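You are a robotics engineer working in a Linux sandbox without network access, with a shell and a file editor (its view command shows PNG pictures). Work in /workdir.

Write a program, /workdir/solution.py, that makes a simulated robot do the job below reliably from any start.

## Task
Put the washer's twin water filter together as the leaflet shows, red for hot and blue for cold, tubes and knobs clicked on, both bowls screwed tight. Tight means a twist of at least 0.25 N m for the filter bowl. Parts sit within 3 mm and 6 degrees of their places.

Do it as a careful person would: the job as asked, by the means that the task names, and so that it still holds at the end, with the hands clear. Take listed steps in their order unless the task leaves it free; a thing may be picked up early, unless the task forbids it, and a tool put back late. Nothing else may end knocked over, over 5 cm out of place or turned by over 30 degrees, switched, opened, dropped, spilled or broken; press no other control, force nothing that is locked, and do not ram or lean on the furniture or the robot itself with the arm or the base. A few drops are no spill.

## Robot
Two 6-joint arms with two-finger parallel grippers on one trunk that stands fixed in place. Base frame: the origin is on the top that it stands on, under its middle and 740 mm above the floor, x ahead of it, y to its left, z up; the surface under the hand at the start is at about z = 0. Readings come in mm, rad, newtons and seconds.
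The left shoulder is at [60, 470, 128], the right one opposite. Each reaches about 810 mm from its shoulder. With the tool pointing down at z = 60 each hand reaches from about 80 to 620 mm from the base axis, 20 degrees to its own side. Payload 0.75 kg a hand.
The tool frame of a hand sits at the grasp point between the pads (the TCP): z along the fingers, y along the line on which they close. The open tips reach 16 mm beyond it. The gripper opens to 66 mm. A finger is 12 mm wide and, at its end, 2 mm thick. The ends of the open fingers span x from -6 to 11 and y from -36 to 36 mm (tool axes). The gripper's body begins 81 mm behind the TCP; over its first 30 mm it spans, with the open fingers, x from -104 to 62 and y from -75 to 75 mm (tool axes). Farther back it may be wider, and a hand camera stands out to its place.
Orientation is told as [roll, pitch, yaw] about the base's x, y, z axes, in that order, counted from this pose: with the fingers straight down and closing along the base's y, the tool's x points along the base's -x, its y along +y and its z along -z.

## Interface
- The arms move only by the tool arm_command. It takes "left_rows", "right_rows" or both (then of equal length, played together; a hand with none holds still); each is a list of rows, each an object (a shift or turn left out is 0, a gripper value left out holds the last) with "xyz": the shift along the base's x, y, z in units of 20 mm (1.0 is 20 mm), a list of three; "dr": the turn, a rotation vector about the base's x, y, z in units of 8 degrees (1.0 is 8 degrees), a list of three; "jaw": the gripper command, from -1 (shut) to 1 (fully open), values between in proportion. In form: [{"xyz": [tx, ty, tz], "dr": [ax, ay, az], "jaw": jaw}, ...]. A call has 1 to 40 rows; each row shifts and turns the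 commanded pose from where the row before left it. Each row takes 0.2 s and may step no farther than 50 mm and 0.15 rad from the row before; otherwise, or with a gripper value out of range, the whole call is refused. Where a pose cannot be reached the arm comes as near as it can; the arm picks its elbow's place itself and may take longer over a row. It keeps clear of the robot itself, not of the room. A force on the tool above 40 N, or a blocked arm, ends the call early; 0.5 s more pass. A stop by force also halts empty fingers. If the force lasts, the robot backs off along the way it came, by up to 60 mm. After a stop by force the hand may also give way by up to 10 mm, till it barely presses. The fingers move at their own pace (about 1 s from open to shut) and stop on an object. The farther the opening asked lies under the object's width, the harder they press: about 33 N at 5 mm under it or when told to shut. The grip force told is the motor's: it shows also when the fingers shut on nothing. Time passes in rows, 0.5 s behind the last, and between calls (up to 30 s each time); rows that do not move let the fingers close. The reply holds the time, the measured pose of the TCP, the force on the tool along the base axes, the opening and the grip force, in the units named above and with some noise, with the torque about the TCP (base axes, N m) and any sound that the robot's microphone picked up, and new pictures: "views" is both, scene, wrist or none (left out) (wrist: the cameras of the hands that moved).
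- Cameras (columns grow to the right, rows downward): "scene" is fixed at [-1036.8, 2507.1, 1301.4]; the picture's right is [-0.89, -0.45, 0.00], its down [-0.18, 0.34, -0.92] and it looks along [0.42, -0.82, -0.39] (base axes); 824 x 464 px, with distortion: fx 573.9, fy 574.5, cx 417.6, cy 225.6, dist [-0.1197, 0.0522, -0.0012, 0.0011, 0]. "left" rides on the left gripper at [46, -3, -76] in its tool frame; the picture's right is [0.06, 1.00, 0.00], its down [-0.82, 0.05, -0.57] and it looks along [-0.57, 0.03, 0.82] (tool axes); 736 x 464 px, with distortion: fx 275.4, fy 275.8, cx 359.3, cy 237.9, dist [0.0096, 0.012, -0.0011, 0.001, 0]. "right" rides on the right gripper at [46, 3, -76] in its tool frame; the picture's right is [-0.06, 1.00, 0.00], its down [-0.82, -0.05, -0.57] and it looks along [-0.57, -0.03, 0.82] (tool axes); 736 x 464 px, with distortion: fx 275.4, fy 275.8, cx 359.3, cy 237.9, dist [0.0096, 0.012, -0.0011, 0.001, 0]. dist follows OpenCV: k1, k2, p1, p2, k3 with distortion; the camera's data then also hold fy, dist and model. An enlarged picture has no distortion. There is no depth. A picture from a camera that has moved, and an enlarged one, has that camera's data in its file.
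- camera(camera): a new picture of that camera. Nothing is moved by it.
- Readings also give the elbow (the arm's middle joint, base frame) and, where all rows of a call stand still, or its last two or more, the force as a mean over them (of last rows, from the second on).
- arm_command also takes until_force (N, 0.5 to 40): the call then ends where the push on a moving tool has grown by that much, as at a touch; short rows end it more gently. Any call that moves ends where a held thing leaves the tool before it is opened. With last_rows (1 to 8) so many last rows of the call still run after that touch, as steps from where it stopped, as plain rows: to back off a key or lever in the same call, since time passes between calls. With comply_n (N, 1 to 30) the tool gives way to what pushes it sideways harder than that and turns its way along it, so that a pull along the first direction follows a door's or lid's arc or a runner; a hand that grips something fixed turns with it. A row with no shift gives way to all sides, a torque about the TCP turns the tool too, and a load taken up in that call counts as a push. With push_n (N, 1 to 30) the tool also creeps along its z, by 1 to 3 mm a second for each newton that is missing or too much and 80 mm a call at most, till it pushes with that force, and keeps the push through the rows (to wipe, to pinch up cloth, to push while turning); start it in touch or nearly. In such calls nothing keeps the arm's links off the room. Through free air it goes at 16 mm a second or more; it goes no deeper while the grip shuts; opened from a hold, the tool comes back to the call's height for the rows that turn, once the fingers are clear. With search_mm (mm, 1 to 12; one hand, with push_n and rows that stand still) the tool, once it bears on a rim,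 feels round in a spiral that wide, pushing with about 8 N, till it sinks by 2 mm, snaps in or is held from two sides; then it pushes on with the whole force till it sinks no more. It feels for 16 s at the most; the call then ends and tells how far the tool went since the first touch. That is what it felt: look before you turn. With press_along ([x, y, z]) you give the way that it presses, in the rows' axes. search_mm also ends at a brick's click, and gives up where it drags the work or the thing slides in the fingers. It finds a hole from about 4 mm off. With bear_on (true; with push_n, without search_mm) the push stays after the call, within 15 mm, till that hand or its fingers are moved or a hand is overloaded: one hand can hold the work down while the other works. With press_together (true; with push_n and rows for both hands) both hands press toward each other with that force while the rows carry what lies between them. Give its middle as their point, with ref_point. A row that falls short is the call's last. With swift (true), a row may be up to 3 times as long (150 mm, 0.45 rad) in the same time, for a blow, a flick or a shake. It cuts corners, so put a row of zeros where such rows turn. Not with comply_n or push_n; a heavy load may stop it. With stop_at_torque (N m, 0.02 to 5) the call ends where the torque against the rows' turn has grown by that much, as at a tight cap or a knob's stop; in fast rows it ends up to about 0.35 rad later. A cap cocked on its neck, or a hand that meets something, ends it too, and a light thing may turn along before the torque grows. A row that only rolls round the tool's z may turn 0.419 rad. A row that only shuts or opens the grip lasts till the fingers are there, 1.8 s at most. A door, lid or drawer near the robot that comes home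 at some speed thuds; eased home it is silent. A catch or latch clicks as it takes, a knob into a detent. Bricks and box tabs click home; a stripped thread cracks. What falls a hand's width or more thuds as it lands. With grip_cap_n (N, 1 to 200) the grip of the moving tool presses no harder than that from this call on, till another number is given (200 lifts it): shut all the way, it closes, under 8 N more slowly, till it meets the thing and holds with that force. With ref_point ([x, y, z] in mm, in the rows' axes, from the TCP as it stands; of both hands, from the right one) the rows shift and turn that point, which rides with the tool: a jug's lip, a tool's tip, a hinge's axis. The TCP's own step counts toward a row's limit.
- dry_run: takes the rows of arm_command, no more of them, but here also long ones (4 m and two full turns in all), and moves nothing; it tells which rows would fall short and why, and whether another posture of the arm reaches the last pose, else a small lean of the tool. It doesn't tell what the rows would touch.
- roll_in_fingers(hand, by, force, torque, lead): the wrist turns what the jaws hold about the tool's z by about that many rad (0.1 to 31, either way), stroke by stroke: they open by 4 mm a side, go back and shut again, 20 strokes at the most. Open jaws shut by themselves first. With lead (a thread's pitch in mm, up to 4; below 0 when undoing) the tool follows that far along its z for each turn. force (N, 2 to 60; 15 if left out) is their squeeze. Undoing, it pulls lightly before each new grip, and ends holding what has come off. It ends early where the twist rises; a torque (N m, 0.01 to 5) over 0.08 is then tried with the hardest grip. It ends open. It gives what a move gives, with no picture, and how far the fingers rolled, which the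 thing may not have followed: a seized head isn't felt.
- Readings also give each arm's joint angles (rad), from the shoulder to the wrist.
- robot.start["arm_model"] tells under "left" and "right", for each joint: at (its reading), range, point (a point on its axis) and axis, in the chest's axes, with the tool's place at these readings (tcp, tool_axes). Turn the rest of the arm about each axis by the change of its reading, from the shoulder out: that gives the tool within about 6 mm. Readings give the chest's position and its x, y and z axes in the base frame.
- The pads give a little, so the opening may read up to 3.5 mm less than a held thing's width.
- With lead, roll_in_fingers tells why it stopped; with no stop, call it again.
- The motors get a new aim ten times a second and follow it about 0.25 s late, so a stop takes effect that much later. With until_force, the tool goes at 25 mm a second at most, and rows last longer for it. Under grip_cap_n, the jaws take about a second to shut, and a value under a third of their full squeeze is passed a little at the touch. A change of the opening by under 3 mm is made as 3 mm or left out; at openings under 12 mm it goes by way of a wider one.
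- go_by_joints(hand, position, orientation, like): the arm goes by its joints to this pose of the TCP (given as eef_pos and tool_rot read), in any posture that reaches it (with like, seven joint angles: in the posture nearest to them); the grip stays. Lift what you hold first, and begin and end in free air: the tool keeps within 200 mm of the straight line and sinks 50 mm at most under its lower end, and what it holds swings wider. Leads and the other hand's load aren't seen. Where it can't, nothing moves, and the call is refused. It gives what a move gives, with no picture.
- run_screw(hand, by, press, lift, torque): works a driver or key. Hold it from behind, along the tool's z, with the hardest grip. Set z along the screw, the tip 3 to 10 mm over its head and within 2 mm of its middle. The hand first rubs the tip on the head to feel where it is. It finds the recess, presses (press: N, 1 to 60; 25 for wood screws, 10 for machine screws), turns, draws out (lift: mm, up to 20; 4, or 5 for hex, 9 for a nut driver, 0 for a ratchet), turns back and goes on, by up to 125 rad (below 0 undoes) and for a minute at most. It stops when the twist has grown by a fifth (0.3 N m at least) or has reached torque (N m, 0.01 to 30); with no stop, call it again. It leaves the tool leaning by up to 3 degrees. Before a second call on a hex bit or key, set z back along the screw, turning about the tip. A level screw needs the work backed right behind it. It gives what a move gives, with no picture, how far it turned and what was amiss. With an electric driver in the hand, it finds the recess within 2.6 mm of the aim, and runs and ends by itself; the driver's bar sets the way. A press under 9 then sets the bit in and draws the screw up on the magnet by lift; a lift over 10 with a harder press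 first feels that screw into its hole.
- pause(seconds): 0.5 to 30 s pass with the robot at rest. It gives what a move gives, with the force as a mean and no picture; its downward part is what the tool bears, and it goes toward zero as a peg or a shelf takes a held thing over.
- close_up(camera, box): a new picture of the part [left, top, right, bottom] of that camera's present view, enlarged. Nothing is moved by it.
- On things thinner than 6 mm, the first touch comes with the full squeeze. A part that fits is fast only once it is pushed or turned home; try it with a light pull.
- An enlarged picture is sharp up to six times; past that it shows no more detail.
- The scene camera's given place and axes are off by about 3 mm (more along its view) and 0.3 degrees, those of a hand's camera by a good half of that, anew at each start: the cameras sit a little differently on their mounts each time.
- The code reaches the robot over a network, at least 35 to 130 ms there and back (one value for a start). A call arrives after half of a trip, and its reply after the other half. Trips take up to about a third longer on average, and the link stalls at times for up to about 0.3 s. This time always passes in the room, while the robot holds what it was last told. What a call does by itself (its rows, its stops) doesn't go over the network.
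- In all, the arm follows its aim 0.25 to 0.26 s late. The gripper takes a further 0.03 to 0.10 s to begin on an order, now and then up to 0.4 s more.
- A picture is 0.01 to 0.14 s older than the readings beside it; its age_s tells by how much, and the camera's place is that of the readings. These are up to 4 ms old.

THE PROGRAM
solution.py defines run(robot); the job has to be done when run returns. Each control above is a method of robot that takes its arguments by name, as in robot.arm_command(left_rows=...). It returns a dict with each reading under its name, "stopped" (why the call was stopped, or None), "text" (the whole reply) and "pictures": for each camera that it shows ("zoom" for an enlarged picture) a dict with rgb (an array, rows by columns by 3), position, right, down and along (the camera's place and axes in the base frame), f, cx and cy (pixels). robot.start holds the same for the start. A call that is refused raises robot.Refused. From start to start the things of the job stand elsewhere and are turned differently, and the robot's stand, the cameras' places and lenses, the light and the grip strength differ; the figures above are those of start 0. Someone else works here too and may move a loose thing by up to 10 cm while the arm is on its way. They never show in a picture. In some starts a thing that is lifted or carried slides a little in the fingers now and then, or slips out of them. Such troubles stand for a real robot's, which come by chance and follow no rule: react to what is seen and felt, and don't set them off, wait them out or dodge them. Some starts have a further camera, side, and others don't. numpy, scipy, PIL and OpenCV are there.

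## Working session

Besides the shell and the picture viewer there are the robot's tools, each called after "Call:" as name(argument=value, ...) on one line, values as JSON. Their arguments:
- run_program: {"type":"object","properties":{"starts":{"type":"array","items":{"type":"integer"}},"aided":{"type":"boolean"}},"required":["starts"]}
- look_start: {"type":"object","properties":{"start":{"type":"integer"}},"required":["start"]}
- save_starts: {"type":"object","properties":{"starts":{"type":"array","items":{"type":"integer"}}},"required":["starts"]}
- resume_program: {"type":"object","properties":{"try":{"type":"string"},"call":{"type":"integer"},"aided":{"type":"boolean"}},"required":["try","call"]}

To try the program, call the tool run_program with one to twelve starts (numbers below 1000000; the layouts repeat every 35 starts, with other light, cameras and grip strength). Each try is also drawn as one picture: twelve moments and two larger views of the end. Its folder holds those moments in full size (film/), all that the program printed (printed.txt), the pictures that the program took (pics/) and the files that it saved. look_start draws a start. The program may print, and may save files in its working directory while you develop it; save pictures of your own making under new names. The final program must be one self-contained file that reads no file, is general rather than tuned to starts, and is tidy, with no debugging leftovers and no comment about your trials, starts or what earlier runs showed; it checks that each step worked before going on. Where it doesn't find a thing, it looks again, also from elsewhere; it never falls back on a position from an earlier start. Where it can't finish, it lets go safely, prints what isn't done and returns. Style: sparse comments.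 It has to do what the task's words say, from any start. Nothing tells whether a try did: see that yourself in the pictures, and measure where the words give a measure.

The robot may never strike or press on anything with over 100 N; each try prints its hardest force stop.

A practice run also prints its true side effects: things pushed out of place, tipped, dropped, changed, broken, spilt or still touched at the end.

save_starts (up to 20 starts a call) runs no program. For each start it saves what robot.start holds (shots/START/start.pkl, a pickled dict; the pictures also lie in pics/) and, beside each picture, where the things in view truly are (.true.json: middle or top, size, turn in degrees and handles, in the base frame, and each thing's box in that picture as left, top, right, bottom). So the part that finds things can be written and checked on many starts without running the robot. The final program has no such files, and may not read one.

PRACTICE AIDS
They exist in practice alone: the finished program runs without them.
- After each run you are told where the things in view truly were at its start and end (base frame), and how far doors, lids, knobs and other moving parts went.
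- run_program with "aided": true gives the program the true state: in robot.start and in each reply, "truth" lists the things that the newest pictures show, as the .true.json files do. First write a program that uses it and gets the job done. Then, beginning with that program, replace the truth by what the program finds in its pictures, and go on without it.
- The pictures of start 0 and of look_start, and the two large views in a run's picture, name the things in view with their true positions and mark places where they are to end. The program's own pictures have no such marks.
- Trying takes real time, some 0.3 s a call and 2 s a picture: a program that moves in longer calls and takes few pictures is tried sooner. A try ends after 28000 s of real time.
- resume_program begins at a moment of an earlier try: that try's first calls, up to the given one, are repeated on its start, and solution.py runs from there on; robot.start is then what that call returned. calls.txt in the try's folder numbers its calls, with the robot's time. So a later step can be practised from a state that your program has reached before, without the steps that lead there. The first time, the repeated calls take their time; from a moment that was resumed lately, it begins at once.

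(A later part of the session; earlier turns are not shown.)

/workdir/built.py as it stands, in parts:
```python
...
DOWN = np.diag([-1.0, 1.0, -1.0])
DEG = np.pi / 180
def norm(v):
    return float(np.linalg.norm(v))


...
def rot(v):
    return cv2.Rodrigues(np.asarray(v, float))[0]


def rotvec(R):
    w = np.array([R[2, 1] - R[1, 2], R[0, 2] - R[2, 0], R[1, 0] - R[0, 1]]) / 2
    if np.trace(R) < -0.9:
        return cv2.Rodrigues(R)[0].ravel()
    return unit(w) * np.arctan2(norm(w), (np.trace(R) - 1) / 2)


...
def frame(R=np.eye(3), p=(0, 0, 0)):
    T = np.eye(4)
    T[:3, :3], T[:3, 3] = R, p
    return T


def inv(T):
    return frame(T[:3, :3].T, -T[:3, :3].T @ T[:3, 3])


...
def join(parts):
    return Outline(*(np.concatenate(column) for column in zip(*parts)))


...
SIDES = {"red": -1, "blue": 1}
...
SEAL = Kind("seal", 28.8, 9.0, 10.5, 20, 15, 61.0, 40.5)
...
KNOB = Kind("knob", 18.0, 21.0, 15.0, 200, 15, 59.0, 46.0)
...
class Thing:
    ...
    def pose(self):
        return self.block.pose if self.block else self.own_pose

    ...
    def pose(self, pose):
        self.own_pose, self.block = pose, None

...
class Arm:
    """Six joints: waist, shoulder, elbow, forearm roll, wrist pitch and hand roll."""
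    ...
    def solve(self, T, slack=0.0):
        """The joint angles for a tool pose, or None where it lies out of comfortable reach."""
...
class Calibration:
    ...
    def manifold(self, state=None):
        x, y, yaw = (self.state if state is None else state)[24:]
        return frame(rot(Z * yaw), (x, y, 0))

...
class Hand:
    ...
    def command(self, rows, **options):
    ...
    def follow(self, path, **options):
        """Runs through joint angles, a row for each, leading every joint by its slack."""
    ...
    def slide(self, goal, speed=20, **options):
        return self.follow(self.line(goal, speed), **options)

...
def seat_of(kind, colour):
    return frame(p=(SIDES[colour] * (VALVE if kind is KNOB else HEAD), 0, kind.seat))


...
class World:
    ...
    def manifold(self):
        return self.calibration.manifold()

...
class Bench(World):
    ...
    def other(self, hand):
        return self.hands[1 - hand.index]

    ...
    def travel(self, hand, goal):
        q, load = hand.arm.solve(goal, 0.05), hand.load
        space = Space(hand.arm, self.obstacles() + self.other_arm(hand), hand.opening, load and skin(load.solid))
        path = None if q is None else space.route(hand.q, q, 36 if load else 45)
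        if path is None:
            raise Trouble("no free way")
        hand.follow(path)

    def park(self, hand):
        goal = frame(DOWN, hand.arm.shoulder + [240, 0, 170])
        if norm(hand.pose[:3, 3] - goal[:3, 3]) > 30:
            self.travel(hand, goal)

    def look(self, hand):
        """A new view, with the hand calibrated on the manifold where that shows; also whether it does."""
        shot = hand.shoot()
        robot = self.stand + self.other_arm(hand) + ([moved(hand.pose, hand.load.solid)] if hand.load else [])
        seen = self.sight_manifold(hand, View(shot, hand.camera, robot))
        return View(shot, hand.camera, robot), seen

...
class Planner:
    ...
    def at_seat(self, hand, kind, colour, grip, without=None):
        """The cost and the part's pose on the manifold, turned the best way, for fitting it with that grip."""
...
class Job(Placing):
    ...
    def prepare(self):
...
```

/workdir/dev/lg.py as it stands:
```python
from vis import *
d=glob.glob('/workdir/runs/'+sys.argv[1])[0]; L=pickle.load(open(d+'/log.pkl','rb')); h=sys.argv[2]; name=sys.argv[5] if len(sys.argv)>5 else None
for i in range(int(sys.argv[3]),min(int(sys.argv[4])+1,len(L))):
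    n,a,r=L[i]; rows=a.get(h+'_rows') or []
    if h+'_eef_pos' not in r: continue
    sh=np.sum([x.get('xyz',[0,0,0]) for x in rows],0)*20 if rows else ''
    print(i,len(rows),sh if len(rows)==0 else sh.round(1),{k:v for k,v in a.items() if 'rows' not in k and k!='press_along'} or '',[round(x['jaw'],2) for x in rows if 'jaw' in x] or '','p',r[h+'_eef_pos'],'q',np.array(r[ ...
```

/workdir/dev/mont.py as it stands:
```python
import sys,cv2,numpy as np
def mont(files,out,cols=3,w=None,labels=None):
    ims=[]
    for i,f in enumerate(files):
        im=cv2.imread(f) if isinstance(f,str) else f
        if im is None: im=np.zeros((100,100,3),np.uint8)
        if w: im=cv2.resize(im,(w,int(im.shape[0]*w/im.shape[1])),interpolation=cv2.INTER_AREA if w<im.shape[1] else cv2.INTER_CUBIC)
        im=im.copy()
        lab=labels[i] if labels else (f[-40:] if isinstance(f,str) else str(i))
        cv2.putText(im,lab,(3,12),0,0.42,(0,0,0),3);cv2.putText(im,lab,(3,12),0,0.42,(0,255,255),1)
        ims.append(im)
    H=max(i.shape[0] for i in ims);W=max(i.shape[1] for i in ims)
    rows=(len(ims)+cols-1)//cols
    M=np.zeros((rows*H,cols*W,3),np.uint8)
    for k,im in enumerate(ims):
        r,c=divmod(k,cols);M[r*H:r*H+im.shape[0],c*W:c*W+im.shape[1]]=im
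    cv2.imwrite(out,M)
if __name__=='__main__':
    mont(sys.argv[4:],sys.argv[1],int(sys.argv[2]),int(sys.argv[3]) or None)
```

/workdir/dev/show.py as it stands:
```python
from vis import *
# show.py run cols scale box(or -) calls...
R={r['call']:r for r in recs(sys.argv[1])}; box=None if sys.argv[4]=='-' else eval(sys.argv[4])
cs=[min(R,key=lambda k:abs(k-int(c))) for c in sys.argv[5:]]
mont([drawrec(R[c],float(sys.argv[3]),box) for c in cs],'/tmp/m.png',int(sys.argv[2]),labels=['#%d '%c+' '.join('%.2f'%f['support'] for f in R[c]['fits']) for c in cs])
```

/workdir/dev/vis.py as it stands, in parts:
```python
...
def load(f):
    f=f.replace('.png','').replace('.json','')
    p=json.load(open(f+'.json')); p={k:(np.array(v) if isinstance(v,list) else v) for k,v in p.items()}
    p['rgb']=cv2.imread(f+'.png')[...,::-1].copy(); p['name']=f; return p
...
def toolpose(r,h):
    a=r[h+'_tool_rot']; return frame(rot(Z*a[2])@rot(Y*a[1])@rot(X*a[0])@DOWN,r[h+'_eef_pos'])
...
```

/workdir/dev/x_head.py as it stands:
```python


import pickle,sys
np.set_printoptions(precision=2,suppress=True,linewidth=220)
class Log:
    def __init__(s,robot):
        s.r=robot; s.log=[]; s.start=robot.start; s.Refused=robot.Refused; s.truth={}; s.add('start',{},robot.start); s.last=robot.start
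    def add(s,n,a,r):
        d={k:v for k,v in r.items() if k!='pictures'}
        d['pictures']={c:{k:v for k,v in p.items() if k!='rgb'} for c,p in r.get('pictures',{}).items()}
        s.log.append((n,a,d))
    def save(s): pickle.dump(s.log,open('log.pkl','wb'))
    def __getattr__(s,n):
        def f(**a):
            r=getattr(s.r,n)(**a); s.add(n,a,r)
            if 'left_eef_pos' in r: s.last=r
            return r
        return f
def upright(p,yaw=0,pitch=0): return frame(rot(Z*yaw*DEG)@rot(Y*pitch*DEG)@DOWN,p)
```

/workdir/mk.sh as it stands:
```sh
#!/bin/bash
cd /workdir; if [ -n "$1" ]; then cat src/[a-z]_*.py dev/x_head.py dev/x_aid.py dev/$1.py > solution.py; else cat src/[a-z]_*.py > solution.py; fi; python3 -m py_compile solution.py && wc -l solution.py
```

```bash
cd /workdir/dev && cat > jl.py <<'E'
from vis import *
def jac(arm,q):
    T=arm.pose(q); return np.array([np.r_[(arm.pose(q+1e-5*e)-T)[:3,3]/1e-5/1000,rotvec(arm.pose(q+1e-5*e)[:3,:3]@T[:3,:3].T)/1e-5] for e in np.eye(6)])
def series(d,h):
    L=pickle.load(open(d+'/log.pkl','rb')); s=L[0][2]; arm=Arm(s['arm_model'][h],np.array(s['chest position']))
    ang=lambda r:np.array(r[h+'_joint angles'])[[0,1,3,4,5,6]]*arm.signs
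    C=toolpose(s,h); out=[]
    for i,(n,a,r) in enumerate(L):
        if h+'_eef_pos' not in r: continue
        rows=a.get(h+'_rows') or []
        for x in rows: C=frame(rot(np.array(x.get('dr',[0,0,0]))*8*DEG)@C[:3,:3],C[:3,3]+20*np.array(x.get('xyz',[0,0,0])))
        flag=''
        if rows and (r['stopped'] or 'push_n' in a): C=toolpose(r,h); flag='RESET'
        q=ang(r); qc=arm.solve(arm.pose(q)@inv(toolpose(r,h))@C,1)
        tau=jac(arm,q)@np.r_[r[h+'_force'],r[h+'_wrist_torque']]
        if rows and qc is not None: out.append((i,len(rows),q,qc,tau,np.array(r[h+'_eef_pos']),flag,any(np.any(x.get('xyz',0)) for x in rows)))
    return out
if __name__=='__main__':
    np.set_printoptions(precision=1)
    last=None
    for i,n,q,qc,tau,p,flag,mv in series(glob.glob('/workdir/runs/'+sys.argv[1])[0],sys.argv[2]):
        if int(sys.argv[3])<=i<=int(sys.argv[4]) and last is not None: print(i,n,'dc',np.round(1e3*(qc-last[1])[:5]).astype(int),'dq',np.round(1e3*(q-last[0])[:5]).astype(int),'lead',np.round(1e3*(qc-q)[:5]).astype(int),'tau',np.round(100*tau[:5]).astype(int),p,flag)
        last=q,qc
E
python3 jl.py 024_start99 right 49 74
```

```text
49 1 dc [0 0 0 0 0] dq [ 0  0 -2  0  4] lead [ 13  16 -15 -22 -16] tau [-11  82  95   3 -11] [ 281.1 -474.2   68.4] 
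50 19 dc [ 1111   988 -1716   -78   640] dq [ 1121  1032 -1772   -79   658] lead [  3 -28  41 -20 -35] tau [-21 152 277   8 228] [319.9  24.9 161.2] 
51 1 dc [ 0 -1 -1 -1  1] dq [ 0  3 -8 -2  2] lead [  3 -32  48 -19 -36] tau [-15 116 235  10 202] [320.4  25.7 161.3] 
52 4 dc [   1  -47  324   -2 -286] dq [   0  -50  352    0 -297] lead [  5 -28  20 -22 -25] tau [  -2 -175 -313   -1 -195] [317.   17.4  84.1] 
53 1 dc [ 0 -2  0  0 -2] dq [ 0 -2  0  0 -2] lead [  5 -29  21 -22 -25] tau [  -7 -158 -311   -3 -201] [317.   17.4  84. ] 
54 2 dc [  8  11 -46 -12  32] dq [  1   0 -31  -8  26] lead [ 11 -18   6 -25 -19] tau [  2 143 193  18 102] [318.9  19.6  94.4] 
55 1 dc [ 0  0 -1  0 -1] dq [ 0  0 -2  0  0] lead [ 11 -18   7 -25 -20] tau [-39 121 192   4 111] [318.9  19.7  94.5] 
56 2 dc [ 4  5  3 -4 -1] dq [ 6  0  0 -4 -5] lead [  9 -13  10 -25 -16] tau [-28  13  58   0  42] [317.   22.4  94.6] 
57 1 dc [ 0  1 -3  0  1] dq [ 1  0  0 -2  5] lead [  8 -12   7 -23 -20] tau [-30 161 249   3 149] [316.3  21.3  94.5] 
58 2 dc [-6  5 -2 12 -1] dq [-1  0 -2  6  0] lead [  3  -6   7 -17 -21] tau [-36  56 131  -7 103] [315.9  21.6  94.4] 
59 1 dc [ 1  2 -1  0  1] dq [0 2 0 0 0] lead [  4  -6   6 -17 -20] tau [-13 -38  52  -8  75] [316.4  21.3  94.3] 
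60 2 dc [ 0  5  1 -9  0] dq [ 0  0  4 -4 -7] lead [  4  -1   3 -22 -13] tau [  24 -157 -137    4  -43] [317.2  21.8  93.9] 
61 1 dc [ 0 -2  3  0 -4] dq [0 0 0 0 0] lead [  4  -3   7 -23 -17] tau [ 15 -72 -84   7 -35] [317.2  21.7  93.7] 
62 1 dc [ 0  5 -4  9  7] dq [0 5 0 5 4] lead [  4  -3   3 -18 -13] tau [-12 -18 115  -1 110] [316.1  21.5  90.4] 
63 1 dc [0 0 0 0 0] dq [0 0 0 0 0] lead [  4  -3   3 -18 -14] tau [  8  29 107   2  81] [316.1  21.5  90.3] 
64 2 dc [  0   8  30 -10 -30] dq [  0   5  16  -5 -18] lead [  4  -1  17 -23 -25] tau [  54 -577 -395    1  -62] [316.5  20.5  82.5] 
65 1 dc [ 0  1 -1  0  1] dq [ 0  0  1  0 -1] lead [  4   0  15 -23 -23] tau [  20 -576 -404  -17  -72] [316.5  20.5  82.5] 
66 1 dc [ 10 -36  25 -19 -29] dq [  5  -9  16 -17 -20] lead [  8 -27  25 -25 -32] tau [  -1 -171 -226   -5 -116] [316.6  21.4  82.8] 
67 1 dc [ 1  1 -1  2  2] dq [2 0 0 0 0] lead [  8 -26  23 -23 -30] tau [  44 -149 -216    9 -120] [316.6  21.5  82.9] 
68 1 dc [-2 27  3 -1 -4] dq [  0  -5  14  -6 -17] lead [  6   6  13 -18 -17] tau [ -26 -532 -250  -23   33] [316.8  21.9  81.7] 
69 1 dc [0 0 0 0 0] dq [0 0 0 0 0] lead [  6   6  13 -18 -17] tau [  32 -444  -94    6  128] [316.8  21.9  81.7] 
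70 2 dc [   1  -65   91    8 -102] dq [ -2 -49  89   4 -96] lead [  9 -11  15 -14 -23] tau [ -50 -410 -328  -55  -78] [316.6  20.9  82.8] 
71 1 dc [ 0 -1  1  0 -2] dq [ 0  0  0  0 -2] lead [  9 -12  16 -14 -23] tau [   8 -333 -270  -31  -65] [316.7  21.   82.7] 
72 3 dc [-24  61 -79  38  62] dq [-16  40 -66  40  58] lead [  1  10   2 -16 -19] tau [   0 -392   25  -11  214] [318.8  23.1  79.4] 
73 1 dc [0 0 0 0 0] dq [0 0 0 0 0] lead [  1  10   2 -16 -19] tau [  30 -414  -63   -8  149] [318.8  23.1  79.4] 
74 3 dc [ -7 -47  67  13 -72] dq [ -5 -24  45  14 -51] lead [ -1 -13  25 -17 -40] tau [  80 -497 -313    2  -28] [318.8  22.8  79.6] 
```

```bash
cd /workdir && cat > dev/e13.py <<'E'
def jog(h,step):
    a=h.arm.pose(h.angles+h.lead); b=h.arm.pose(h.angles+h.lead+step)
    h.command([{"xyz":list((b[:3,3]-a[:3,3])/20),"dr":list(rotvec(b[:3,:3]@a[:3,:3].T)/(8*DEG))}])
def servo(h,target,variant,R):
    out=[]; still=np.zeros(6)
    for it in range(9):
        miss=target-h.pose[:3,3]; out.append(np.r_[miss,h.angles])
        if norm(miss)<0.6: break
        q=h.q; J=np.transpose([(h.arm.pose(q+1e-4*e)-h.pose)[:3,3]/1e-4 for e in np.eye(6)])
        dq=np.zeros(6); dq[2:5]=np.linalg.solve(J[:,2:5],miss)
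        if variant==0: h.follow([h.arm.solve(frame(R,target),.3)])
        elif variant==1: h.follow([q+dq])
        else:
            if variant==3: dq=h.arm.solve(frame(R,target),.3)-q
            way=np.sign(dq)*(np.abs(dq)>0.0008); back=(way!=0)&(way!=h.way)
            step=np.abs(way)*dq+way*h.SLACK*(back*1.0+0.25*still*(~back)); a0=h.angles
            jog(h,step); h.way=np.where(way!=0,way,h.way); h.lead=h.SLACK*h.way; still=(h.angles-a0)*way<0.0008
    return np.array(out)
def go(job):
    job.prepare(); b=job.bench; rng=np.random.default_rng(1); D=[]
    for h in b.hands:
        b.park(b.other(h))
        for col in SIDES:
            g=frame(DOWN,(0,0,30)); c,seat=job.planner.at_seat(h,KNOB,col,g)
            if seat is None: continue
            T=b.manifold@seat_of(SEAL,col)@frame(seat[:3,:3])@frame(DOWN,(0,0,75))
            if h.arm.solve(T) is None: continue
            b.travel(h,T); b.look(h); h.slide(T); b.look(h)
            for k in range(12):
                v=k%4; t=T[:3,3]+rng.uniform(-3.5,3.5,3); o=servo(h,t,v,T[:3,:3]); p=inv(b.manifold)@h.pose; b.look(h); p2=inv(b.manifold)@h.pose
                D.append((h.name,col,v,o,(p2-p)[:3,3],h.q))
    pickle.dump(D,open('servo.pkl','wb'))
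E
./mk.sh e13
```

```text
1984 solution.py
```

Call:
run_program(starts=[99,83,92])

```text
start 99: the program ran to its end; ended at 328 s after 329 calls; force stops 0; side effects: none; picture: runs/026_start99/film.png
truly, at the start (base frame, mm): filter manifold middle [316.0, 65.0, 31.0], turned 72.0 degrees; bowl seal middle [126.0, 314.0, 5.0], turned 40.0 degrees; red cartridge middle [344.0, -243.0, 34.0], turned -92.0 degrees; bowl seal middle [276.0, -447.0, 5.0], turned 164.0 degrees; blue cartridge middle [120.0, 209.0, 34.0], turned 56.0 degrees; strainer tube middle [285.0, 359.0, 42.0], turned -70.0 degrees; filter bowl middle [478.0, 346.0, 28.0], turned -123.0 degrees; red valve knob middle [126.0, 55.0, 11.0], turned 168.0 degrees; strainer tube middle [399.0, -387.0, 42.0], turned -60.0 degrees; filter bowl middle [53.0, -259.0, 28.0], turned 178.0 degrees; blue valve knob middle [234.0, -198.0, 11.0], turned -147.0 degrees; leaflet middle [554.0, 41.0, 133.0], turned -85.0 degrees; holder block middle [399.0, -387.0, 11.0], turned -60.0 degrees; holder block middle [285.0, 359.0, 11.0], turned -70.0 degrees
truly, at the end (base frame, mm): filter manifold middle [316.0, 65.0, 31.0], turned 72.0 degrees; bowl seal middle [126.0, 314.0, 5.0], turned 40.0 degrees; red cartridge middle [344.0, -243.0, 34.0], turned -92.0 degrees; bowl seal middle [276.0, -447.0, 5.0], turned 164.0 degrees; blue cartridge middle [120.0, 209.0, 34.0], turned 56.0 degrees; strainer tube middle [285.0, 359.0, 42.0], turned -70.0 degrees; filter bowl middle [478.0, 346.0, 28.0], turned -123.0 degrees; red valve knob middle [126.0, 55.0, 11.0], turned 168.0 degrees; strainer tube middle [399.0, -387.0, 42.0], turned -60.0 degrees; filter bowl middle [53.0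, -259.0, 28.0], turned 178.0 degrees; blue valve knob middle [234.0, -198.0, 11.0], turned -147.0 degrees; leaflet middle [554.0, 41.0, 133.0], turned -85.0 degrees; holder block middle [285.0, 359.0, 11.0], turned -70.0 degrees; holder block middle [399.0, -387.0, 11.0], turned -60.0 degrees
fitted 0 t328

start 83: the program ran to its end; ended at 222 s after 209 calls; force stops 0; side effects: none; picture: runs/026_start83/film.png
truly, at the start (base frame, mm): filter manifold middle [255.0, -20.0, 31.0], turned -90.0 degrees; red cartridge middle [364.0, -59.0, 34.0], turned 83.0 degrees; bowl seal middle [290.0, -287.0, 5.0], turned 7.0 degrees; blue cartridge middle [248.0, 267.0, 34.0], turned -42.0 degrees; strainer tube middle [364.0, 344.0, 42.0], turned -98.0 degrees; filter bowl middle [23.0, 167.0, 28.0], turned 32.0 degrees; red valve knob middle [133.0, 196.0, 11.0], turned 77.0 degrees; strainer tube middle [215.0, -386.0, 42.0], turned -108.0 degrees; filter bowl middle [376.0, 100.0, 28.0], turned -156.0 degrees; blue valve knob middle [439.0, -303.0, 11.0], turned 149.0 degrees; leaflet middle [545.0, 86.0, 133.0], turned -91.0 degrees; holder block middle [364.0, 344.0, 11.0], turned -98.0 degrees; holder block middle [215.0, -386.0, 11.0], turned -108.0 degrees
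truly, at the end (base frame, mm): filter manifold middle [255.0, -20.0, 31.0], turned -90.0 degrees; bowl seal middle [95.0, 56.0, 5.0], turned -178.0 degrees; red cartridge middle [364.0, -59.0, 34.0], turned 83.0 degrees; bowl seal middle [290.0, -287.0, 5.0], turned 7.0 degrees; blue cartridge middle [248.0, 267.0, 34.0], turned -42.0 degrees; strainer tube middle [364.0, 344.0, 42.0], turned -98.0 degrees; filter bowl middle [23.0, 167.0, 28.0], turned 32.0 degrees; red valve knob middle [133.0, 196.0, 11.0], turned 77.0 degrees; strainer tube middle [215.0, -386.0, 42.0], turned -108.0 degrees; filter bowl middle [376.0, 100.0, 28.0], turned -156.0 degrees; blue valve knob middle [439.0, -303.0, 11.0], turned 149.0 degrees; holder block middle [215.0, -386.0, 11.0], turned -108.0 degrees; holder block middle [364.0, 344.0, 11.0], turned -98.0 degrees; leaflet middle [545.0, 86.0, 133.0], turned -91.0 degrees
fitted 0 t222

start 92: the program ran to its end; ended at 243 s after 206 calls; force stops 0; side effects: none; picture: runs/026_start92/film.png
truly, at the start (base frame, mm): filter manifold middle [223.0, 165.0, 31.0], turned 3.0 degrees; red cartridge middle [423.0, -441.0, 34.0], turned -20.0 degrees; bowl seal middle [51.0, -299.0, 5.0], turned 4.0 degrees; blue cartridge middle [515.0, 149.0, 34.0], turned 174.0 degrees; strainer tube middle [348.0, 311.0, 42.0], turned -64.0 degrees; filter bowl middle [404.0, -113.0, 28.0], turned -105.0 degrees; red valve knob middle [464.0, 329.0, 11.0], turned 146.0 degrees; strainer tube middle [482.0, -328.0, 42.0], turned -77.0 degrees; filter bowl middle [299.0, -330.0, 28.0], turned 175.0 degrees; holder block middle [482.0, -328.0, 11.0], turned -77.0 degrees; holder block middle [348.0, 311.0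, 11.0], turned -64.0 degrees; leaflet middle [650.0, -109.0, 133.0], turned -86.0 degrees
truly, at the end (base frame, mm): filter manifold middle [223.0, 165.0, 31.0], turned 3.0 degrees; bowl seal middle [161.0, 351.0, 5.0], turned -176.0 degrees; red cartridge middle [423.0, -441.0, 34.0], turned -20.0 degrees; bowl seal middle [51.0, -299.0, 5.0], turned 4.0 degrees; blue cartridge middle [515.0, 149.0, 34.0], turned 174.0 degrees; strainer tube middle [348.0, 311.0, 42.0], turned -64.0 degrees; filter bowl middle [404.0, -113.0, 28.0], turned -105.0 degrees; red valve knob middle [464.0, 329.0, 11.0], turned 146.0 degrees; filter bowl middle [299.0, -330.0, 28.0], turned 175.0 degrees; blue valve knob middle [239.0, -433.0, 11.0], turned -53.0 degrees; holder block middle [348.0, 311.0, 11.0], turned -64.0 degrees; holder block middle [482.0, -328.0, 11.0], turned -77.0 degrees
fitted 0 t242
```

```bash
cd /workdir && python3 - <<'E'
import pickle,glob,numpy as np
np.set_printoptions(precision=1,suppress=True,linewidth=200)
A=[]
for f in sorted(glob.glob('runs/026*/servo.pkl')):
    D=pickle.load(open(f,'rb')); A+=D
for v in range(4):
    S=[d for d in A if d[2]==v]
    n=np.array([len(d[3])-1 for d in S]); e=np.array([np.linalg.norm(d[3][-1,:3]) for d in S])
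    E=np.array([[np.linalg.norm(d[3][min(k,len(d[3])-1),:3]) for k in range(9)] for d in S])
    over=[max(0,(-d[3][:,2]*np.sign(d[3][0,2])).max()) for d in S]
    print(v,len(S),'calls %.1f'%n.mean(),'median err by step',np.median(E,0),'p90',np.percentile(E,90,axis=0),'z overshoot p50/p90/max',np.percentile(over,[50,90,100]),'vis',np.std([d[4] for d in S],0))
for d in A[:8]: print(d[0],d[2],d[5].round(2),' | '.join('%.1f %.1f %.1f'%tuple(x[:3]) for x in d[3]))
E
```

```text
0 21 calls 5.5 median err by step [4.2 2.1 1.5 1.2 0.7 1.  0.6 0.6 0.6] p90 [8.4 3.2 1.9 2.1 1.8 2.  2.7 2.1 1.8] z overshoot p50/p90/max [1.3 2.6 2.8] vis [0.3 0.5 0.6]
1 21 calls 5.2 median err by step [6.3 1.2 1.1 1.1 0.8 0.6 0.6 0.4 0.4] p90 [7.6 2.2 1.6 1.8 2.1 2.2 2.2 1.4 1.8] z overshoot p50/p90/max [1.1 2.4 2.7] vis [0.3 0.3 0.6]
2 21 calls 5.4 median err by step [4.4 1.3 1.1 0.9 0.7 0.7 0.6 0.6 0.5] p90 [6.4 2.9 2.6 2.9 2.  2.8 2.  2.9 2.3] z overshoot p50/p90/max [1.3 2.8 4.4] vis [0.3 0.3 0.4]
3 21 calls 6.7 median err by step [4.9 1.6 1.4 1.5 1.5 1.3 1.7 1.  1. ] p90 [7.1 3.8 2.3 2.4 5.  2.6 3.  2.  1.8] z overshoot p50/p90/max [1.3 3.2 7.5] vis [0.4 0.4 0.6]
left 0 [-1.2  0.4  1.4 -0.   1.4 -0.1] -2.5 2.3 -1.4 | -1.2 -0.8 -0.0 | -0.1 0.1 0.2
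left 1 [-1.2  0.4  1.4 -0.   1.3 -0.1] 3.2 -4.2 2.2 | -0.8 -0.4 -1.2 | -0.4 0.6 -1.2 | -0.4 0.6 -1.2 | 0.2 0.0 -0.3
left 2 [-1.2  0.4  1.4  0.   1.3 -0.1] 0.2 0.4 0.8 | 0.7 -0.7 0.9 | -0.6 0.7 -2.8 | -0.2 -0.2 1.1 | 0.2 0.2 -0.7 | 0.2 0.2 -0.7 | -0.4 -0.1 2.0 | 0.4 -0.9 1.4 | 0.0 -0.1 -0.0
left 3 [-1.2  0.4  1.4 -0.   1.3 -0.1] -5.7 2.7 -1.2 | -0.8 1.1 -0.2 | 0.2 -1.3 -0.8 | 0.8 -0.3 0.1 | 0.4 0.7 -0.6 | -0.1 1.1 -0.6 | 0.2 0.4 1.2 | -1.2 -1.8 1.0 | -0.4 0.0 -0.5
left 0 [-1.2  0.4  1.4 -0.   1.4 -0.1] 1.8 1.4 -0.7 | 1.8 -0.2 -0.9 | -0.5 0.5 0.3 | -0.3 -0.1 0.5
left 1 [-1.2  0.4  1.4 -0.   1.3 -0.1] 0.5 -4.3 1.0 | -0.6 0.0 -0.2 | -0.6 0.1 -1.2 | -0.3 0.8 -1.2 | 0.1 -0.1 0.0
left 2 [-1.2  0.4  1.4 -0.   1.4 -0.1] -1.3 0.4 2.8 | 0.3 -0.9 1.3 | 0.1 0.4 -1.9 | -0.7 1.1 -1.9 | 0.7 -0.3 1.3 | 0.0 -0.6 1.3 | 0.2 -1.4 1.3 | 0.1 1.1 -1.8 | -0.8 1.2 -1.8
left 3 [-1.2  0.4  1.3  0.   1.4 -0.1] -0.4 1.5 1.1 | 0.6 -2.1 -0.6 | -0.8 0.0 1.2 | 1.6 0.1 0.6 | 1.7 0.8 2.7 | -0.3 -0.4 1.2 | -0.6 0.1 -1.7 | -0.3 0.8 -0.6 | -0.1 -2.2 0.6
```

```bash
cd /workdir && python3 - <<'E'
import pickle,glob,numpy as np
for f in sorted(glob.glob('runs/02[0-4]*/log.pkl')+glob.glob('runs/01[4-9]*/log.pkl')):
    try: L=pickle.load(open(f,'rb'))
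    except Exception as e: continue
    for i,(n,a,r) in enumerate(L):
        t=r.get('text','')
        if 'left the tool' in t or 'thud' in t:
            h='left' if a.get('left_rows') else 'right'
            j=max(k for k in range(i) if any('jaw' in x for x in L[k][1].get(h+'_rows') or []))
            print(f[5:17],i,h,'t',r['clock'],'p',r[h+'_eef_pos'],'rows',len(a.get(h+'_rows') or []),'| jaw call',j,'t',L[j][2]['clock'],L[j][2][h+'_eef_pos'],'w',L[j][2][h+'_grip_width'],L[i-1][2][h+'_grip_width'],r[h+'_grip_width'],[l[:50] for l in t.split('\n') if 'heard' in l or 'left the' in l])
E
ls runs | tr '\n' ' '; du -sh runs; df -h /workdir | tail -1
```

```text
024_start93/ 49 left t 103.4 p [341.6, 39.9, 160.2] rows 11 | jaw call 46 t 97.0 [118.7, 203.8, 17.5] w 3.7 3.7 0.0 ['stopped in row 11 (left hand): the held thing left']
003_start1 004_start6 005_start4 006_start4 007_start1 007_start14 007_start20 007_start3 008_start1 008_start14 008_start20 009_start1 010_start1 011_start1 012_start1 013_start1 014_start1 014_start14 015_start1 015_start14 016_start14 016_start5 017_start14 018_start14 019_start14 020_start14 021_start14 022_start38 022_start45 022_start48 022_start53 022_start55 022_start57 022_start59 022_start62 022_start64 022_start68 023_start36 023_start37 023_start39 023_start40 024_start100 024_start76 024_start83 024_start90 024_start92 024_start93 024_start98 024_start99 025_start83 026_start83 026_start92 026_start99 1.8G	runs
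/dev/vda        252G  3.4G   78G   5% /
```

```bash
cd /workdir && awk '/== cartridge red/{f=1} /== cartridge blue/{f=0} f' runs/024_start76/trace.txt | grep -v "sight\|update" | cut -c1-150 | head -60
```

```text
== cartridge red #171 t276
PICK #171 red cartridge right [ 433. -401.   34.] tilt 1 grip 0
 load #181 0.70/114 [ 0.17 -0.1  30.66] [ 0.01  0.   -1.  ] w 36.3
  foot #183 [  2.18  -0.3  155.35] l 0.53 m 0.79/279 chi 1 [-57.5  -2.7 189.3] R[-58.   -3.1 190. ]/1
  foot #185 [  0.62   0.06 135.79] l 0.53 m 0.80/260 chi 1 [-57.8  -0.6 169.8] R[-57.5  -0.9 171. ]/0
  foot #187 [  0.66  -0.75 127.09] l 0.50 m 0.80/255 chi 1 [-58.5  -0.7 161.1] R[-58.5  -1.2 162. ]/0
  press 4 z172.8 #189 t307 F [2.7, 2.6, 3.3] Tz 0.04 w 36.3 13.3 
  foot #190 [ -1.98   0.13 107.07] l 0.54 m 0.80/242 chi 0 [-58.6   1.7 141.1] R[-58.9   0.8 142. ]/0
  foot #192 [-0.88 -1.9  58.17] l 0.44 m 0.72/242 chi 1 [-59.5   0.3  92.2] R[-58.9   0.8  92. ]/0
  foot #194 [-1.61 -0.51 61.47] l 0.52 m 0.75/238 chi 2 [-58.7   1.2  95.5] R[-58.   1.  96.]/0
  foot #196 [-0.38 -0.75 62.36] l 0.53 m 0.75/236 chi 1 [-58.7   0.2  96.4] R[-57.7   0.   96. ]/0
  press 4 z119.7 #198 t319 F [1.2, 1.4, 8.2] Tz -0.01 w 36.1 16.0 
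  foot #199 [ 0.23 -0.12 55.63] l 0.42 m 0.75/239 chi 1 [-58.1  -0.2  89.6] R[-57.7   0.   90. ]/1
  press 8 z115.8 #200 t337 F [0.5, 3.6, 10.9] Tz 0.09 w 36.1 16.1 ['the right tool went since the first touch: [-0.4, -0.4, -5.1]']
  foot #201 [-0.48  0.9  51.64] l 0.42 m 0.73/235 chi 1 [-58.    0.3  85.6] R[-58.7  -0.2  86. ]/0
  press 8 z110.9 #202 t355 F [2.6, 14.5, 9.7] Tz -0.12 w 36.1 16.2 ['the right tool went since the first touch: [0.3, -0.4, -4.8]']
  foot #203 [ 0.72 -1.32 49.26] l 0.40 m 0.70/231 chi 1 [-59.3  -0.9  83.3] R[-58.7  -0.2  83. ]/0
!! lower #203 the red cartridge does not go down
RECOVER #203
== cartridge red #214 t376
 load #215 0.54/120 [-2.29 -1.01 40.2 ] [-0.02  0.03 -1.  ] w 36.1
  foot #217 [ -2.21   1.81 155.27] l 0.43 m 0.79/298 chi 15 [-56.8   2.7 189.3] R[-52.4   3.4 188. ]/3
  foot #219 [  0.56  -0.68 139.11] l 0.39 m 0.79/280 chi 11 [-58.7  -0.6 173.1] R[-54.8   0.8 172. ]/3
  foot #221 [  0.44  -0.19 128.45] l 0.45 m 0.80/267 chi 8 [-58.   -0.5 162.5] R[-53.8   1.  161. ]/3
  press 4 z190.0 #223 t388 F [0.1, 0.8, 3.0] Tz -0.01 w 36.1 13.3 
  foot #224 [  0.53  -0.29 115.21] l 0.49 m 0.79/261 chi 10 [-58.1  -0.6 149.2] R[-56.5  -0.7 149. ]/3
  press 8 z111.7 #225 t412 F [-1.2, -0.5, 10.5] Tz 0.02 w 36.1 13.4 ['the right tool went since the first touch: [0.6, 0.5, -3.3]']
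  foot #226 [-0.79  0.54 40.02] l 0.36 m 0.71/236 chi 18 [-58.3   0.2  74. ] R[-57.5  -0.9  74. ]/1
  foot #228 [-0.44 -2.18 55.85] l 0.46 m 0.73/254 chi 5 [-59.7  -0.3  89.9] R[-58.5  -1.2  90. ]/1
  foot #230 [-0.47 -2.7  56.25] l 0.46 m 0.74/253 chi 4 [-60.1  -0.3  90.2] R[-58.5  -1.2  90. ]/1
  foot #232 [-0.9  -2.49 57.89] l 0.46 m 0.74/255 chi 4 [-60.1   0.   91.9] R[-58.7  -0.2  92. ]/1
  foot #234 [ 0.04 -0.26 66.56] l 0.62 m 0.74/257 chi 2 [-58.3  -0.  100.6] R[-56.5  -0.7 100. ]/0
  foot #236 [-0.26  0.04 64.3 ] l 0.61 m 0.73/251 chi 2 [-58.1   0.3  98.3] R[-56.5  -0.7  98. ]/0
  press 4 z122.4 #238 t428 F [-0.5, -1.5, 3.5] Tz 0.05 w 36.1 14.1 
  foot #239 [-0.29  0.14 50.3 ] l 0.41 m 0.72/249 chi 2 [-58.    0.3  84.3] R[-56.5  -0.7  84. ]/0
  press 8 z107.0 #240 t447 F [-0.4, 2.5, 7.4] Tz -0.23 w 36.1 13.4 ['the right tool went since the first touch: [-1.0, 1.4, -5.0]']
!! foot #241 the red cartridge has slipped
RECOVER #241
== cartridge red #252 t469
 load #253 0.59/116 [-1.16 -0.6  32.94] [ 0.01  0.03 -1.  ] w 36.1
  foot #255 [  0.77  -3.1  158.32] l 0.58 m 0.82/283 chi 2 [-60.7  -1.2 192.3] R[-59.2  -2.4 193. ]/1
  foot #257 [ -2.27  -0.   135.74] l 0.59 m 0.80/265 chi 3 [-58.5   2.1 169.7] R[-57.    1.2 170. ]/1
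  foot #259 [  0.23  -0.12 128.18] l 0.57 m 0.81/264 chi 2 [-58.1  -0.1 162.2] R[-56.5  -0.7 162. ]/0
  press 4 z171.3 #261 t480 F [1.5, 0.3, 3.2] Tz -0.01 w 36.1 13.9 
  foot #262 [ -1.02   0.45 103.9 ] l 0.52 m 0.77/250 chi 2 [-57.8   1.  137.9] R[-56.8   0.3 138. ]/1
  foot #264 [-0.89 -0.94 57.03] l 0.44 m 0.74/243 chi 1 [-58.6   0.5  91. ] R[-57.7   0.   91. ]/2
  foot #266 [-0.75 -0.63 61.96] l 0.56 m 0.73/245 chi 2 [-58.6   0.5  96. ] R[-57.7   0.   96. ]/1
  press 4 z107.0 #268 t490 F [1.2, 0.4, 12.2] Tz 0.04 w 36.1 13.4 
  foot #269 [ 0.14  0.12 40.19] l 0.33 m 0.73/237 chi 1 [-57.9  -0.   74.2] R[-57.5  -0.9  74. ]/0
 inspect #274 cartridge 0.97/80 high 0.0 R[-57.5  -0.9  74. ]/0
```

```bash
cd /workdir && awk '/== bowl red/{f=1} /== knob red/{f=0} f' runs/024_start99/trace.txt | grep -v "sight\|update\|  roll" | cut -c1-140 | head -90
```

```text
== bowl red #263 t406
PICK #263 bowl left [  54. -259.   28.] tilt 90 grip 45
 load #272 0.75/161 [-13.43   0.69  22.16] [ 0.74 -0.03 -0.68] w 54.7
SET #272 [ 40. 160.   0.] 1.0
 load #274 0.63/151 [-13.14   0.8   27.51] [ 0.69 -0.04 -0.72] w 54.7
  press 3 z72.7 #276 t432 F [0.7, -1.0, 1.5] Tz -0.02 w 54.7 33.0 
== bowl red #281 t437
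PICK #281 bowl left [ 45. 158.  45.] tilt 1 grip 0
 load #290 0.76/155 [-1.23  0.04 36.57] [ 0.   -0.01 -1.  ] w 55.5
  foot #292 [ -7.62  17.12 152.41] l 0.46 m 0.82/169 chi 4 [-45.6  11.7 197.9] R[-46.4  10.2 199. ]/2
  foot #294 [ -1.14   2.01 130.03] l 0.39 m 0.84/199 chi 1 [-56.9   1.6 175.5] R[-57.9   0.1 177. ]/0
  foot #296 [  0.48  -1.12 114.9 ] l 0.41 m 0.82/192 chi 2 [-58.9  -0.7 160.4] R[-60.1  -2.7 161. ]/1
  foot #298 [-0.81  1.73 66.76] l 0.47 m 0.79/239 chi 2 [-56.7   1.4 112.3] R[-56.9   0.4 113. ]/1
  foot #300 [ 0.79 -0.23 66.84] l 0.55 m 0.80/240 chi 1 [-57.6  -0.6 112.3] R[-58.2  -2.1 113. ]/1
  press 4 z142.6 #301 t472 F [4.6, -7.8, 6.7] Tz 0.0 w 55.3 32.8 
!! line #338 out of reach
RECOVER #338
== bowl red #351 t550
 inspect #370 bowl 0.69/187 high 0.9 R[-58.8  -0.2  94. ]/0
== bowl blue #372 t573
PICK #372 bowl left [481. 344.  27.] tilt 89 grip 60
 load #383 0.80/160 [-12.82  -0.14  18.24] [ 0.87  0.   -0.49] w 54.5
SET #383 [480. 360.   0.] 1.0
 load #385 0.85/161 [-12.8   -0.05  18.22] [ 0.87  0.   -0.49] w 54.5
  press 3 z64.3 #387 t604 F [-1.3, 0.9, 7.6] Tz -0.01 w 54.5 33.0 
== bowl blue #392 t610
PICK #392 bowl left [479. 360.  43.] tilt 2 grip 0
 load #401 0.86/155 [ 0.15 -0.18 35.73] [ 0. -0. -1.] w 55.1
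  foot #403 [ -2.14  -0.02 156.91] l 0.34 m 0.69/229 chi 1 [ 57.4  -0.3 202.4] R[ 57.2  -1.4 203. ]/3
  foot #405 [  0.64   1.47 135.61] l 0.30 m 0.73/223 chi 0 [ 59.5   0.1 181.1] R[ 59.1  -0.8 182. ]/1
  foot #407 [ -1.7    0.64 112.77] l 0.36 m 0.71/205 chi 2 [ 58.1   1.6 158.3] R[ 57.6   0.8 159. ]/1
  foot #409 [-46.57 -29.21  91.23] l 0.52 m 0.70/180 chi 2 [ 42.5  15.6 122.4] R[ 59.5   1.4 114. ]/1
  foot #411 [-9.19 -1.78 66.24] l 0.73 m 0.93/123 chi 2 [ 51.9   7.1 111.7] R[ 55.4   1.2 112. ]/11
  foot #413 [-0.34  3.69 65.09] l 0.69 m 0.86/136 chi 3 [ 58.1   2.1 110.5] R[ 58.2  -1.1 111. ]/6
  foot #415 [-0.01  1.4  66.57] l 0.66 m 0.87/157 chi 1 [ 59.2   0.3 112.1] R[ 58.8  -3.  112. ]/4
  foot #417 [-0.04  1.35 66.56] l 0.64 m 0.87/158 chi 4 [ 59.1   0.3 112.1] R[ 58.8  -3.  112. ]/4
  foot #419 [ 0.09  1.27 66.96] l 0.64 m 0.86/157 chi 2 [ 59.2   0.2 112.5] R[ 58.8  -3.  113. ]/4
  press 4 z138.9 #421 t656 F [-3.6, -1.7, 5.6] Tz 0.12 w 54.5 31.1 
 inspect #653 bowl 0.69/185 high 8.8 R[ 57.9  -0.1 104. ]/0
!! check #653 the bowl is not home
RECOVER #653
== bowl blue #666 t890
PICK #666 bowl left [336. 120. 103.] tilt 2 grip 0
 load #675 0.43/153 [ 0.37  0.25 34.91] [-0.01  0.   -1.  ] w 54.7
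  foot #677 [-36.31 -18.58 176.14] l 0.53 m 0.73/289 chi 2 [ 46.1  13.3 215.4] R[ 55.7   3.4 214. ]/4
  foot #679 [ 25.28  17.98 140.53] l 0.46 m 0.84/109 chi 1 [ 68.5  -8.3 182.4] R[ 63.5 -10.9 177. ]/27
!! foot #681 the bowl has slipped
RECOVER #681
== bowl blue #692 t933
 load #693 0.37/160 [12.53 -0.24 33.73] [-0.12 -0.02 -0.99] w 54.5
SET #693 [180. 180.   0.] 1.0
 load #695 0.70/155 [ 7.78  0.49 33.76] [-0.24 -0.01 -0.97] w 54.5
  press 3 z86.6 #697 t943 F [0.7, -0.9, 1.7] Tz 0.01 w 54.5 32.5 
== bowl blue #702 t948
PICK #702 bowl left [182. 180.  45.] tilt 1 grip 0
 load #711 0.85/153 [-0.4   0.17 35.22] [ 0. -0. -1.] w 54.5
  foot #713 [ -0.89  -1.22 152.51] l 0.38 m 0.72/264 chi 1 [ 56.3  -0.9 198. ] R[ 56.6  -2.6 199. ]/2
  foot #715 [  0.01  -0.81 136.16] l 0.38 m 0.71/245 chi 1 [ 57.3  -0.5 181.7] R[ 57.2  -1.4 182. ]/1
  foot #717 [ -0.54  -0.27 112.86] l 0.32 m 0.69/226 chi 1 [ 57.6   0.4 158.4] R[ 57.2  -1.4 159. ]/1
  foot #719 [-1.61  1.91 67.5 ] l 0.37 m 0.70/194 chi 1 [ 59.4   2.3 113. ] R[ 59.5   1.4 114. ]/1
  foot #721 [-0.4   0.9  64.88] l 0.40 m 0.69/193 chi 1 [ 58.8   1.  110.4] R[ 58.8   0.2 111. ]/1
  foot #723 [ 1.12 -1.06 63.76] l 0.41 m 0.70/191 chi 1 [ 57.5  -0.9 109.3] R[ 57.5  -2.3 110. ]/1
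  foot #725 [-0.25 -0.95 69.65] l 0.43 m 0.71/195 chi 1 [ 57.1  -0.3 115.2] R[ 57.2  -1.4 116. ]/0
  foot #727 [ 1.84 -0.32 67.61] l 0.46 m 0.70/191 chi 2 [ 58.3  -1.7 113.1] R[ 57.8  -3.3 113. ]/1
  foot #729 [-0.7   0.66 67.58] l 0.42 m 0.70/190 chi 1 [ 58.4   0.7 113.1] R[ 57.9  -0.1 114. ]/1
  press 4 z141.5 #731 t987 F [2.3, -3.3, 4.8] Tz 0.03 w 54.5 33.3 
!! line #764 out of reach
RECOVER #764
== bowl blue #777 t1060
 inspect #797 bowl 0.64/186 high -0.1 R[57.9 -0.1 94. ]/0
```

```bash
cd /workdir/dev && python3 lg.py 024_start99 left 330 339 | cut -c1-200; python3 lg.py 024_start99 left 760 765 | cut -c1-200; grep -n "!!" ../runs/024_start100/trace.txt ../runs/024_start76/trace.txt | cut -c1-120; python3 show.py 024_start99 2 1 - 401 405 407 409
```

```text
330 2 [-4.6 -0.2 -6.7]   p [299.3, 10.5, 136.6] q [1.08 0.61 0.98 0.03 1.56 2.57] F [-0.8, 2.6, 0.2] w 65.9  
331 1 [0 0 0] {'views': 'wrist'}  p [299.0, 10.3, 136.5] q [1.08 0.61 0.98 0.03 1.56 2.57] F [-1.3, 1.8, 0.7] w 65.9  
332 1 [0 0 0] {'grip_cap_n': 22} [-1.0] p [297.3, 8.7, 136.4] q [1.08 0.61 0.98 0.03 1.56 2.58] F [-3.1, 6.2, -0.5] w 55.7  
333 22 [0 0 0] {'stop_at_torque': 0.25}  p [298.5, 8.7, 131.9] q [ 1.09  0.63  0.96  0.01  1.58 -2.66] F [0.3, -1.0, 0.3] w 55.5 stopped in row 22 (left hand): the torque grew by the amount 
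334 1 [0 0 0]   p [298.6, 8.7, 131.9] q [ 1.09  0.63  0.96  0.01  1.58 -2.66] F [3.2, -7.6, 6.9] w 55.5  
335 1 [0 0 0]   p [299.3, 8.4, 131.8] q [ 1.09  0.63  0.96  0.01  1.57 -2.7 ] F [3.2, -7.9, 2.9] w 55.5  
336 1 [0 0 0] {'grip_cap_n': 200} [1.0] p [298.6, 9.7, 132.0] q [ 1.09  0.63  0.96  0.01  1.58 -2.76] F [-3.2, 5.3, -1.8] w 65.9  
337 5 [ 0.5 -0.8 51.7]   p [299.4, 8.7, 184.9] q [ 1.09  0.66  0.73  0.01  1.78 -2.76] F [-4.7, 8.9, -3.2] w 65.9  
338 1 [0 0 0]  [1.0] p [299.4, 8.7, 185.1] q [ 1.09  0.66  0.73  0.01  1.78 -2.76] F [-5.0, 9.2, -2.6] w 65.9  
339 4 [0 0 0]   p [299.4, 8.6, 185.1] q [ 1.09  0.66  0.73  0.01  1.78 -2.76] F [-4.8, 7.6, -3.0] w 65.9  
760 1 [0 0 0]   p [333.4, 119.3, 135.5] q [ 0.89  0.36  1.39  0.04  1.45 -0.68] F [-2.4, 1.3, 0.5] w 55.3  
761 1 [0 0 0]   p [333.4, 119.3, 135.5] q [ 0.89  0.36  1.39  0.04  1.45 -0.72] F [-1.0, -0.8, 0.8] w 55.3  
762 1 [0 0 0] {'grip_cap_n': 200} [1.0] p [333.1, 119.1, 135.8] q [ 0.89  0.36  1.39  0.04  1.45 -0.78] F [0.5, -0.3, 0.5] w 65.9  
763 5 [-0.3  0.2 59.4]   p [332.9, 119.7, 184.5] q [ 0.89  0.34  1.25  0.04  1.61 -0.78] F [0.6, -1.1, -2.4] w 65.9  
764 1 [0 0 0]  [1.0] p [332.9, 119.5, 186.0] q [ 0.89  0.34  1.24  0.04  1.62 -0.78] F [0.8, -0.4, -2.9] w 65.9  
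765 4 [0 0 0]   p [333.0, 119.4, 186.5] q [ 0.89  0.34  1.24  0.04  1.62 -0.78] F [1.5, -0.2, -1.6] w 65.9  
../runs/024_start100/trace.txt:103:!! lower #243 the blue cartridge does not go down
../runs/024_start100/trace.txt:121:!! lower #275 the blue cartridge does not go down
../runs/024_start100/trace.txt:176:!! line #401 out of reach
../runs/024_start100/trace.txt:203:!! foot #470 the manifold is not where it was
../runs/024_start100/trace.txt:212:!! set_down #491 the bowl has not stayed where it was put
../runs/024_start100/trace.txt:241:!! line #573 out of reach
../runs/024_start100/trace.txt:262:!! foot #634 the manifold is not where it was
../runs/024_start100/trace.txt:270:!! foot #654 the manifold is not where it was
../runs/024_start76/trace.txt:84:!! lower #203 the red cartridge does not go down
../runs/024_start76/trace.txt:104:!! foot #241 the red cartridge has slipped
../runs/024_start76/trace.txt:166:!! line #380 out of reach
```

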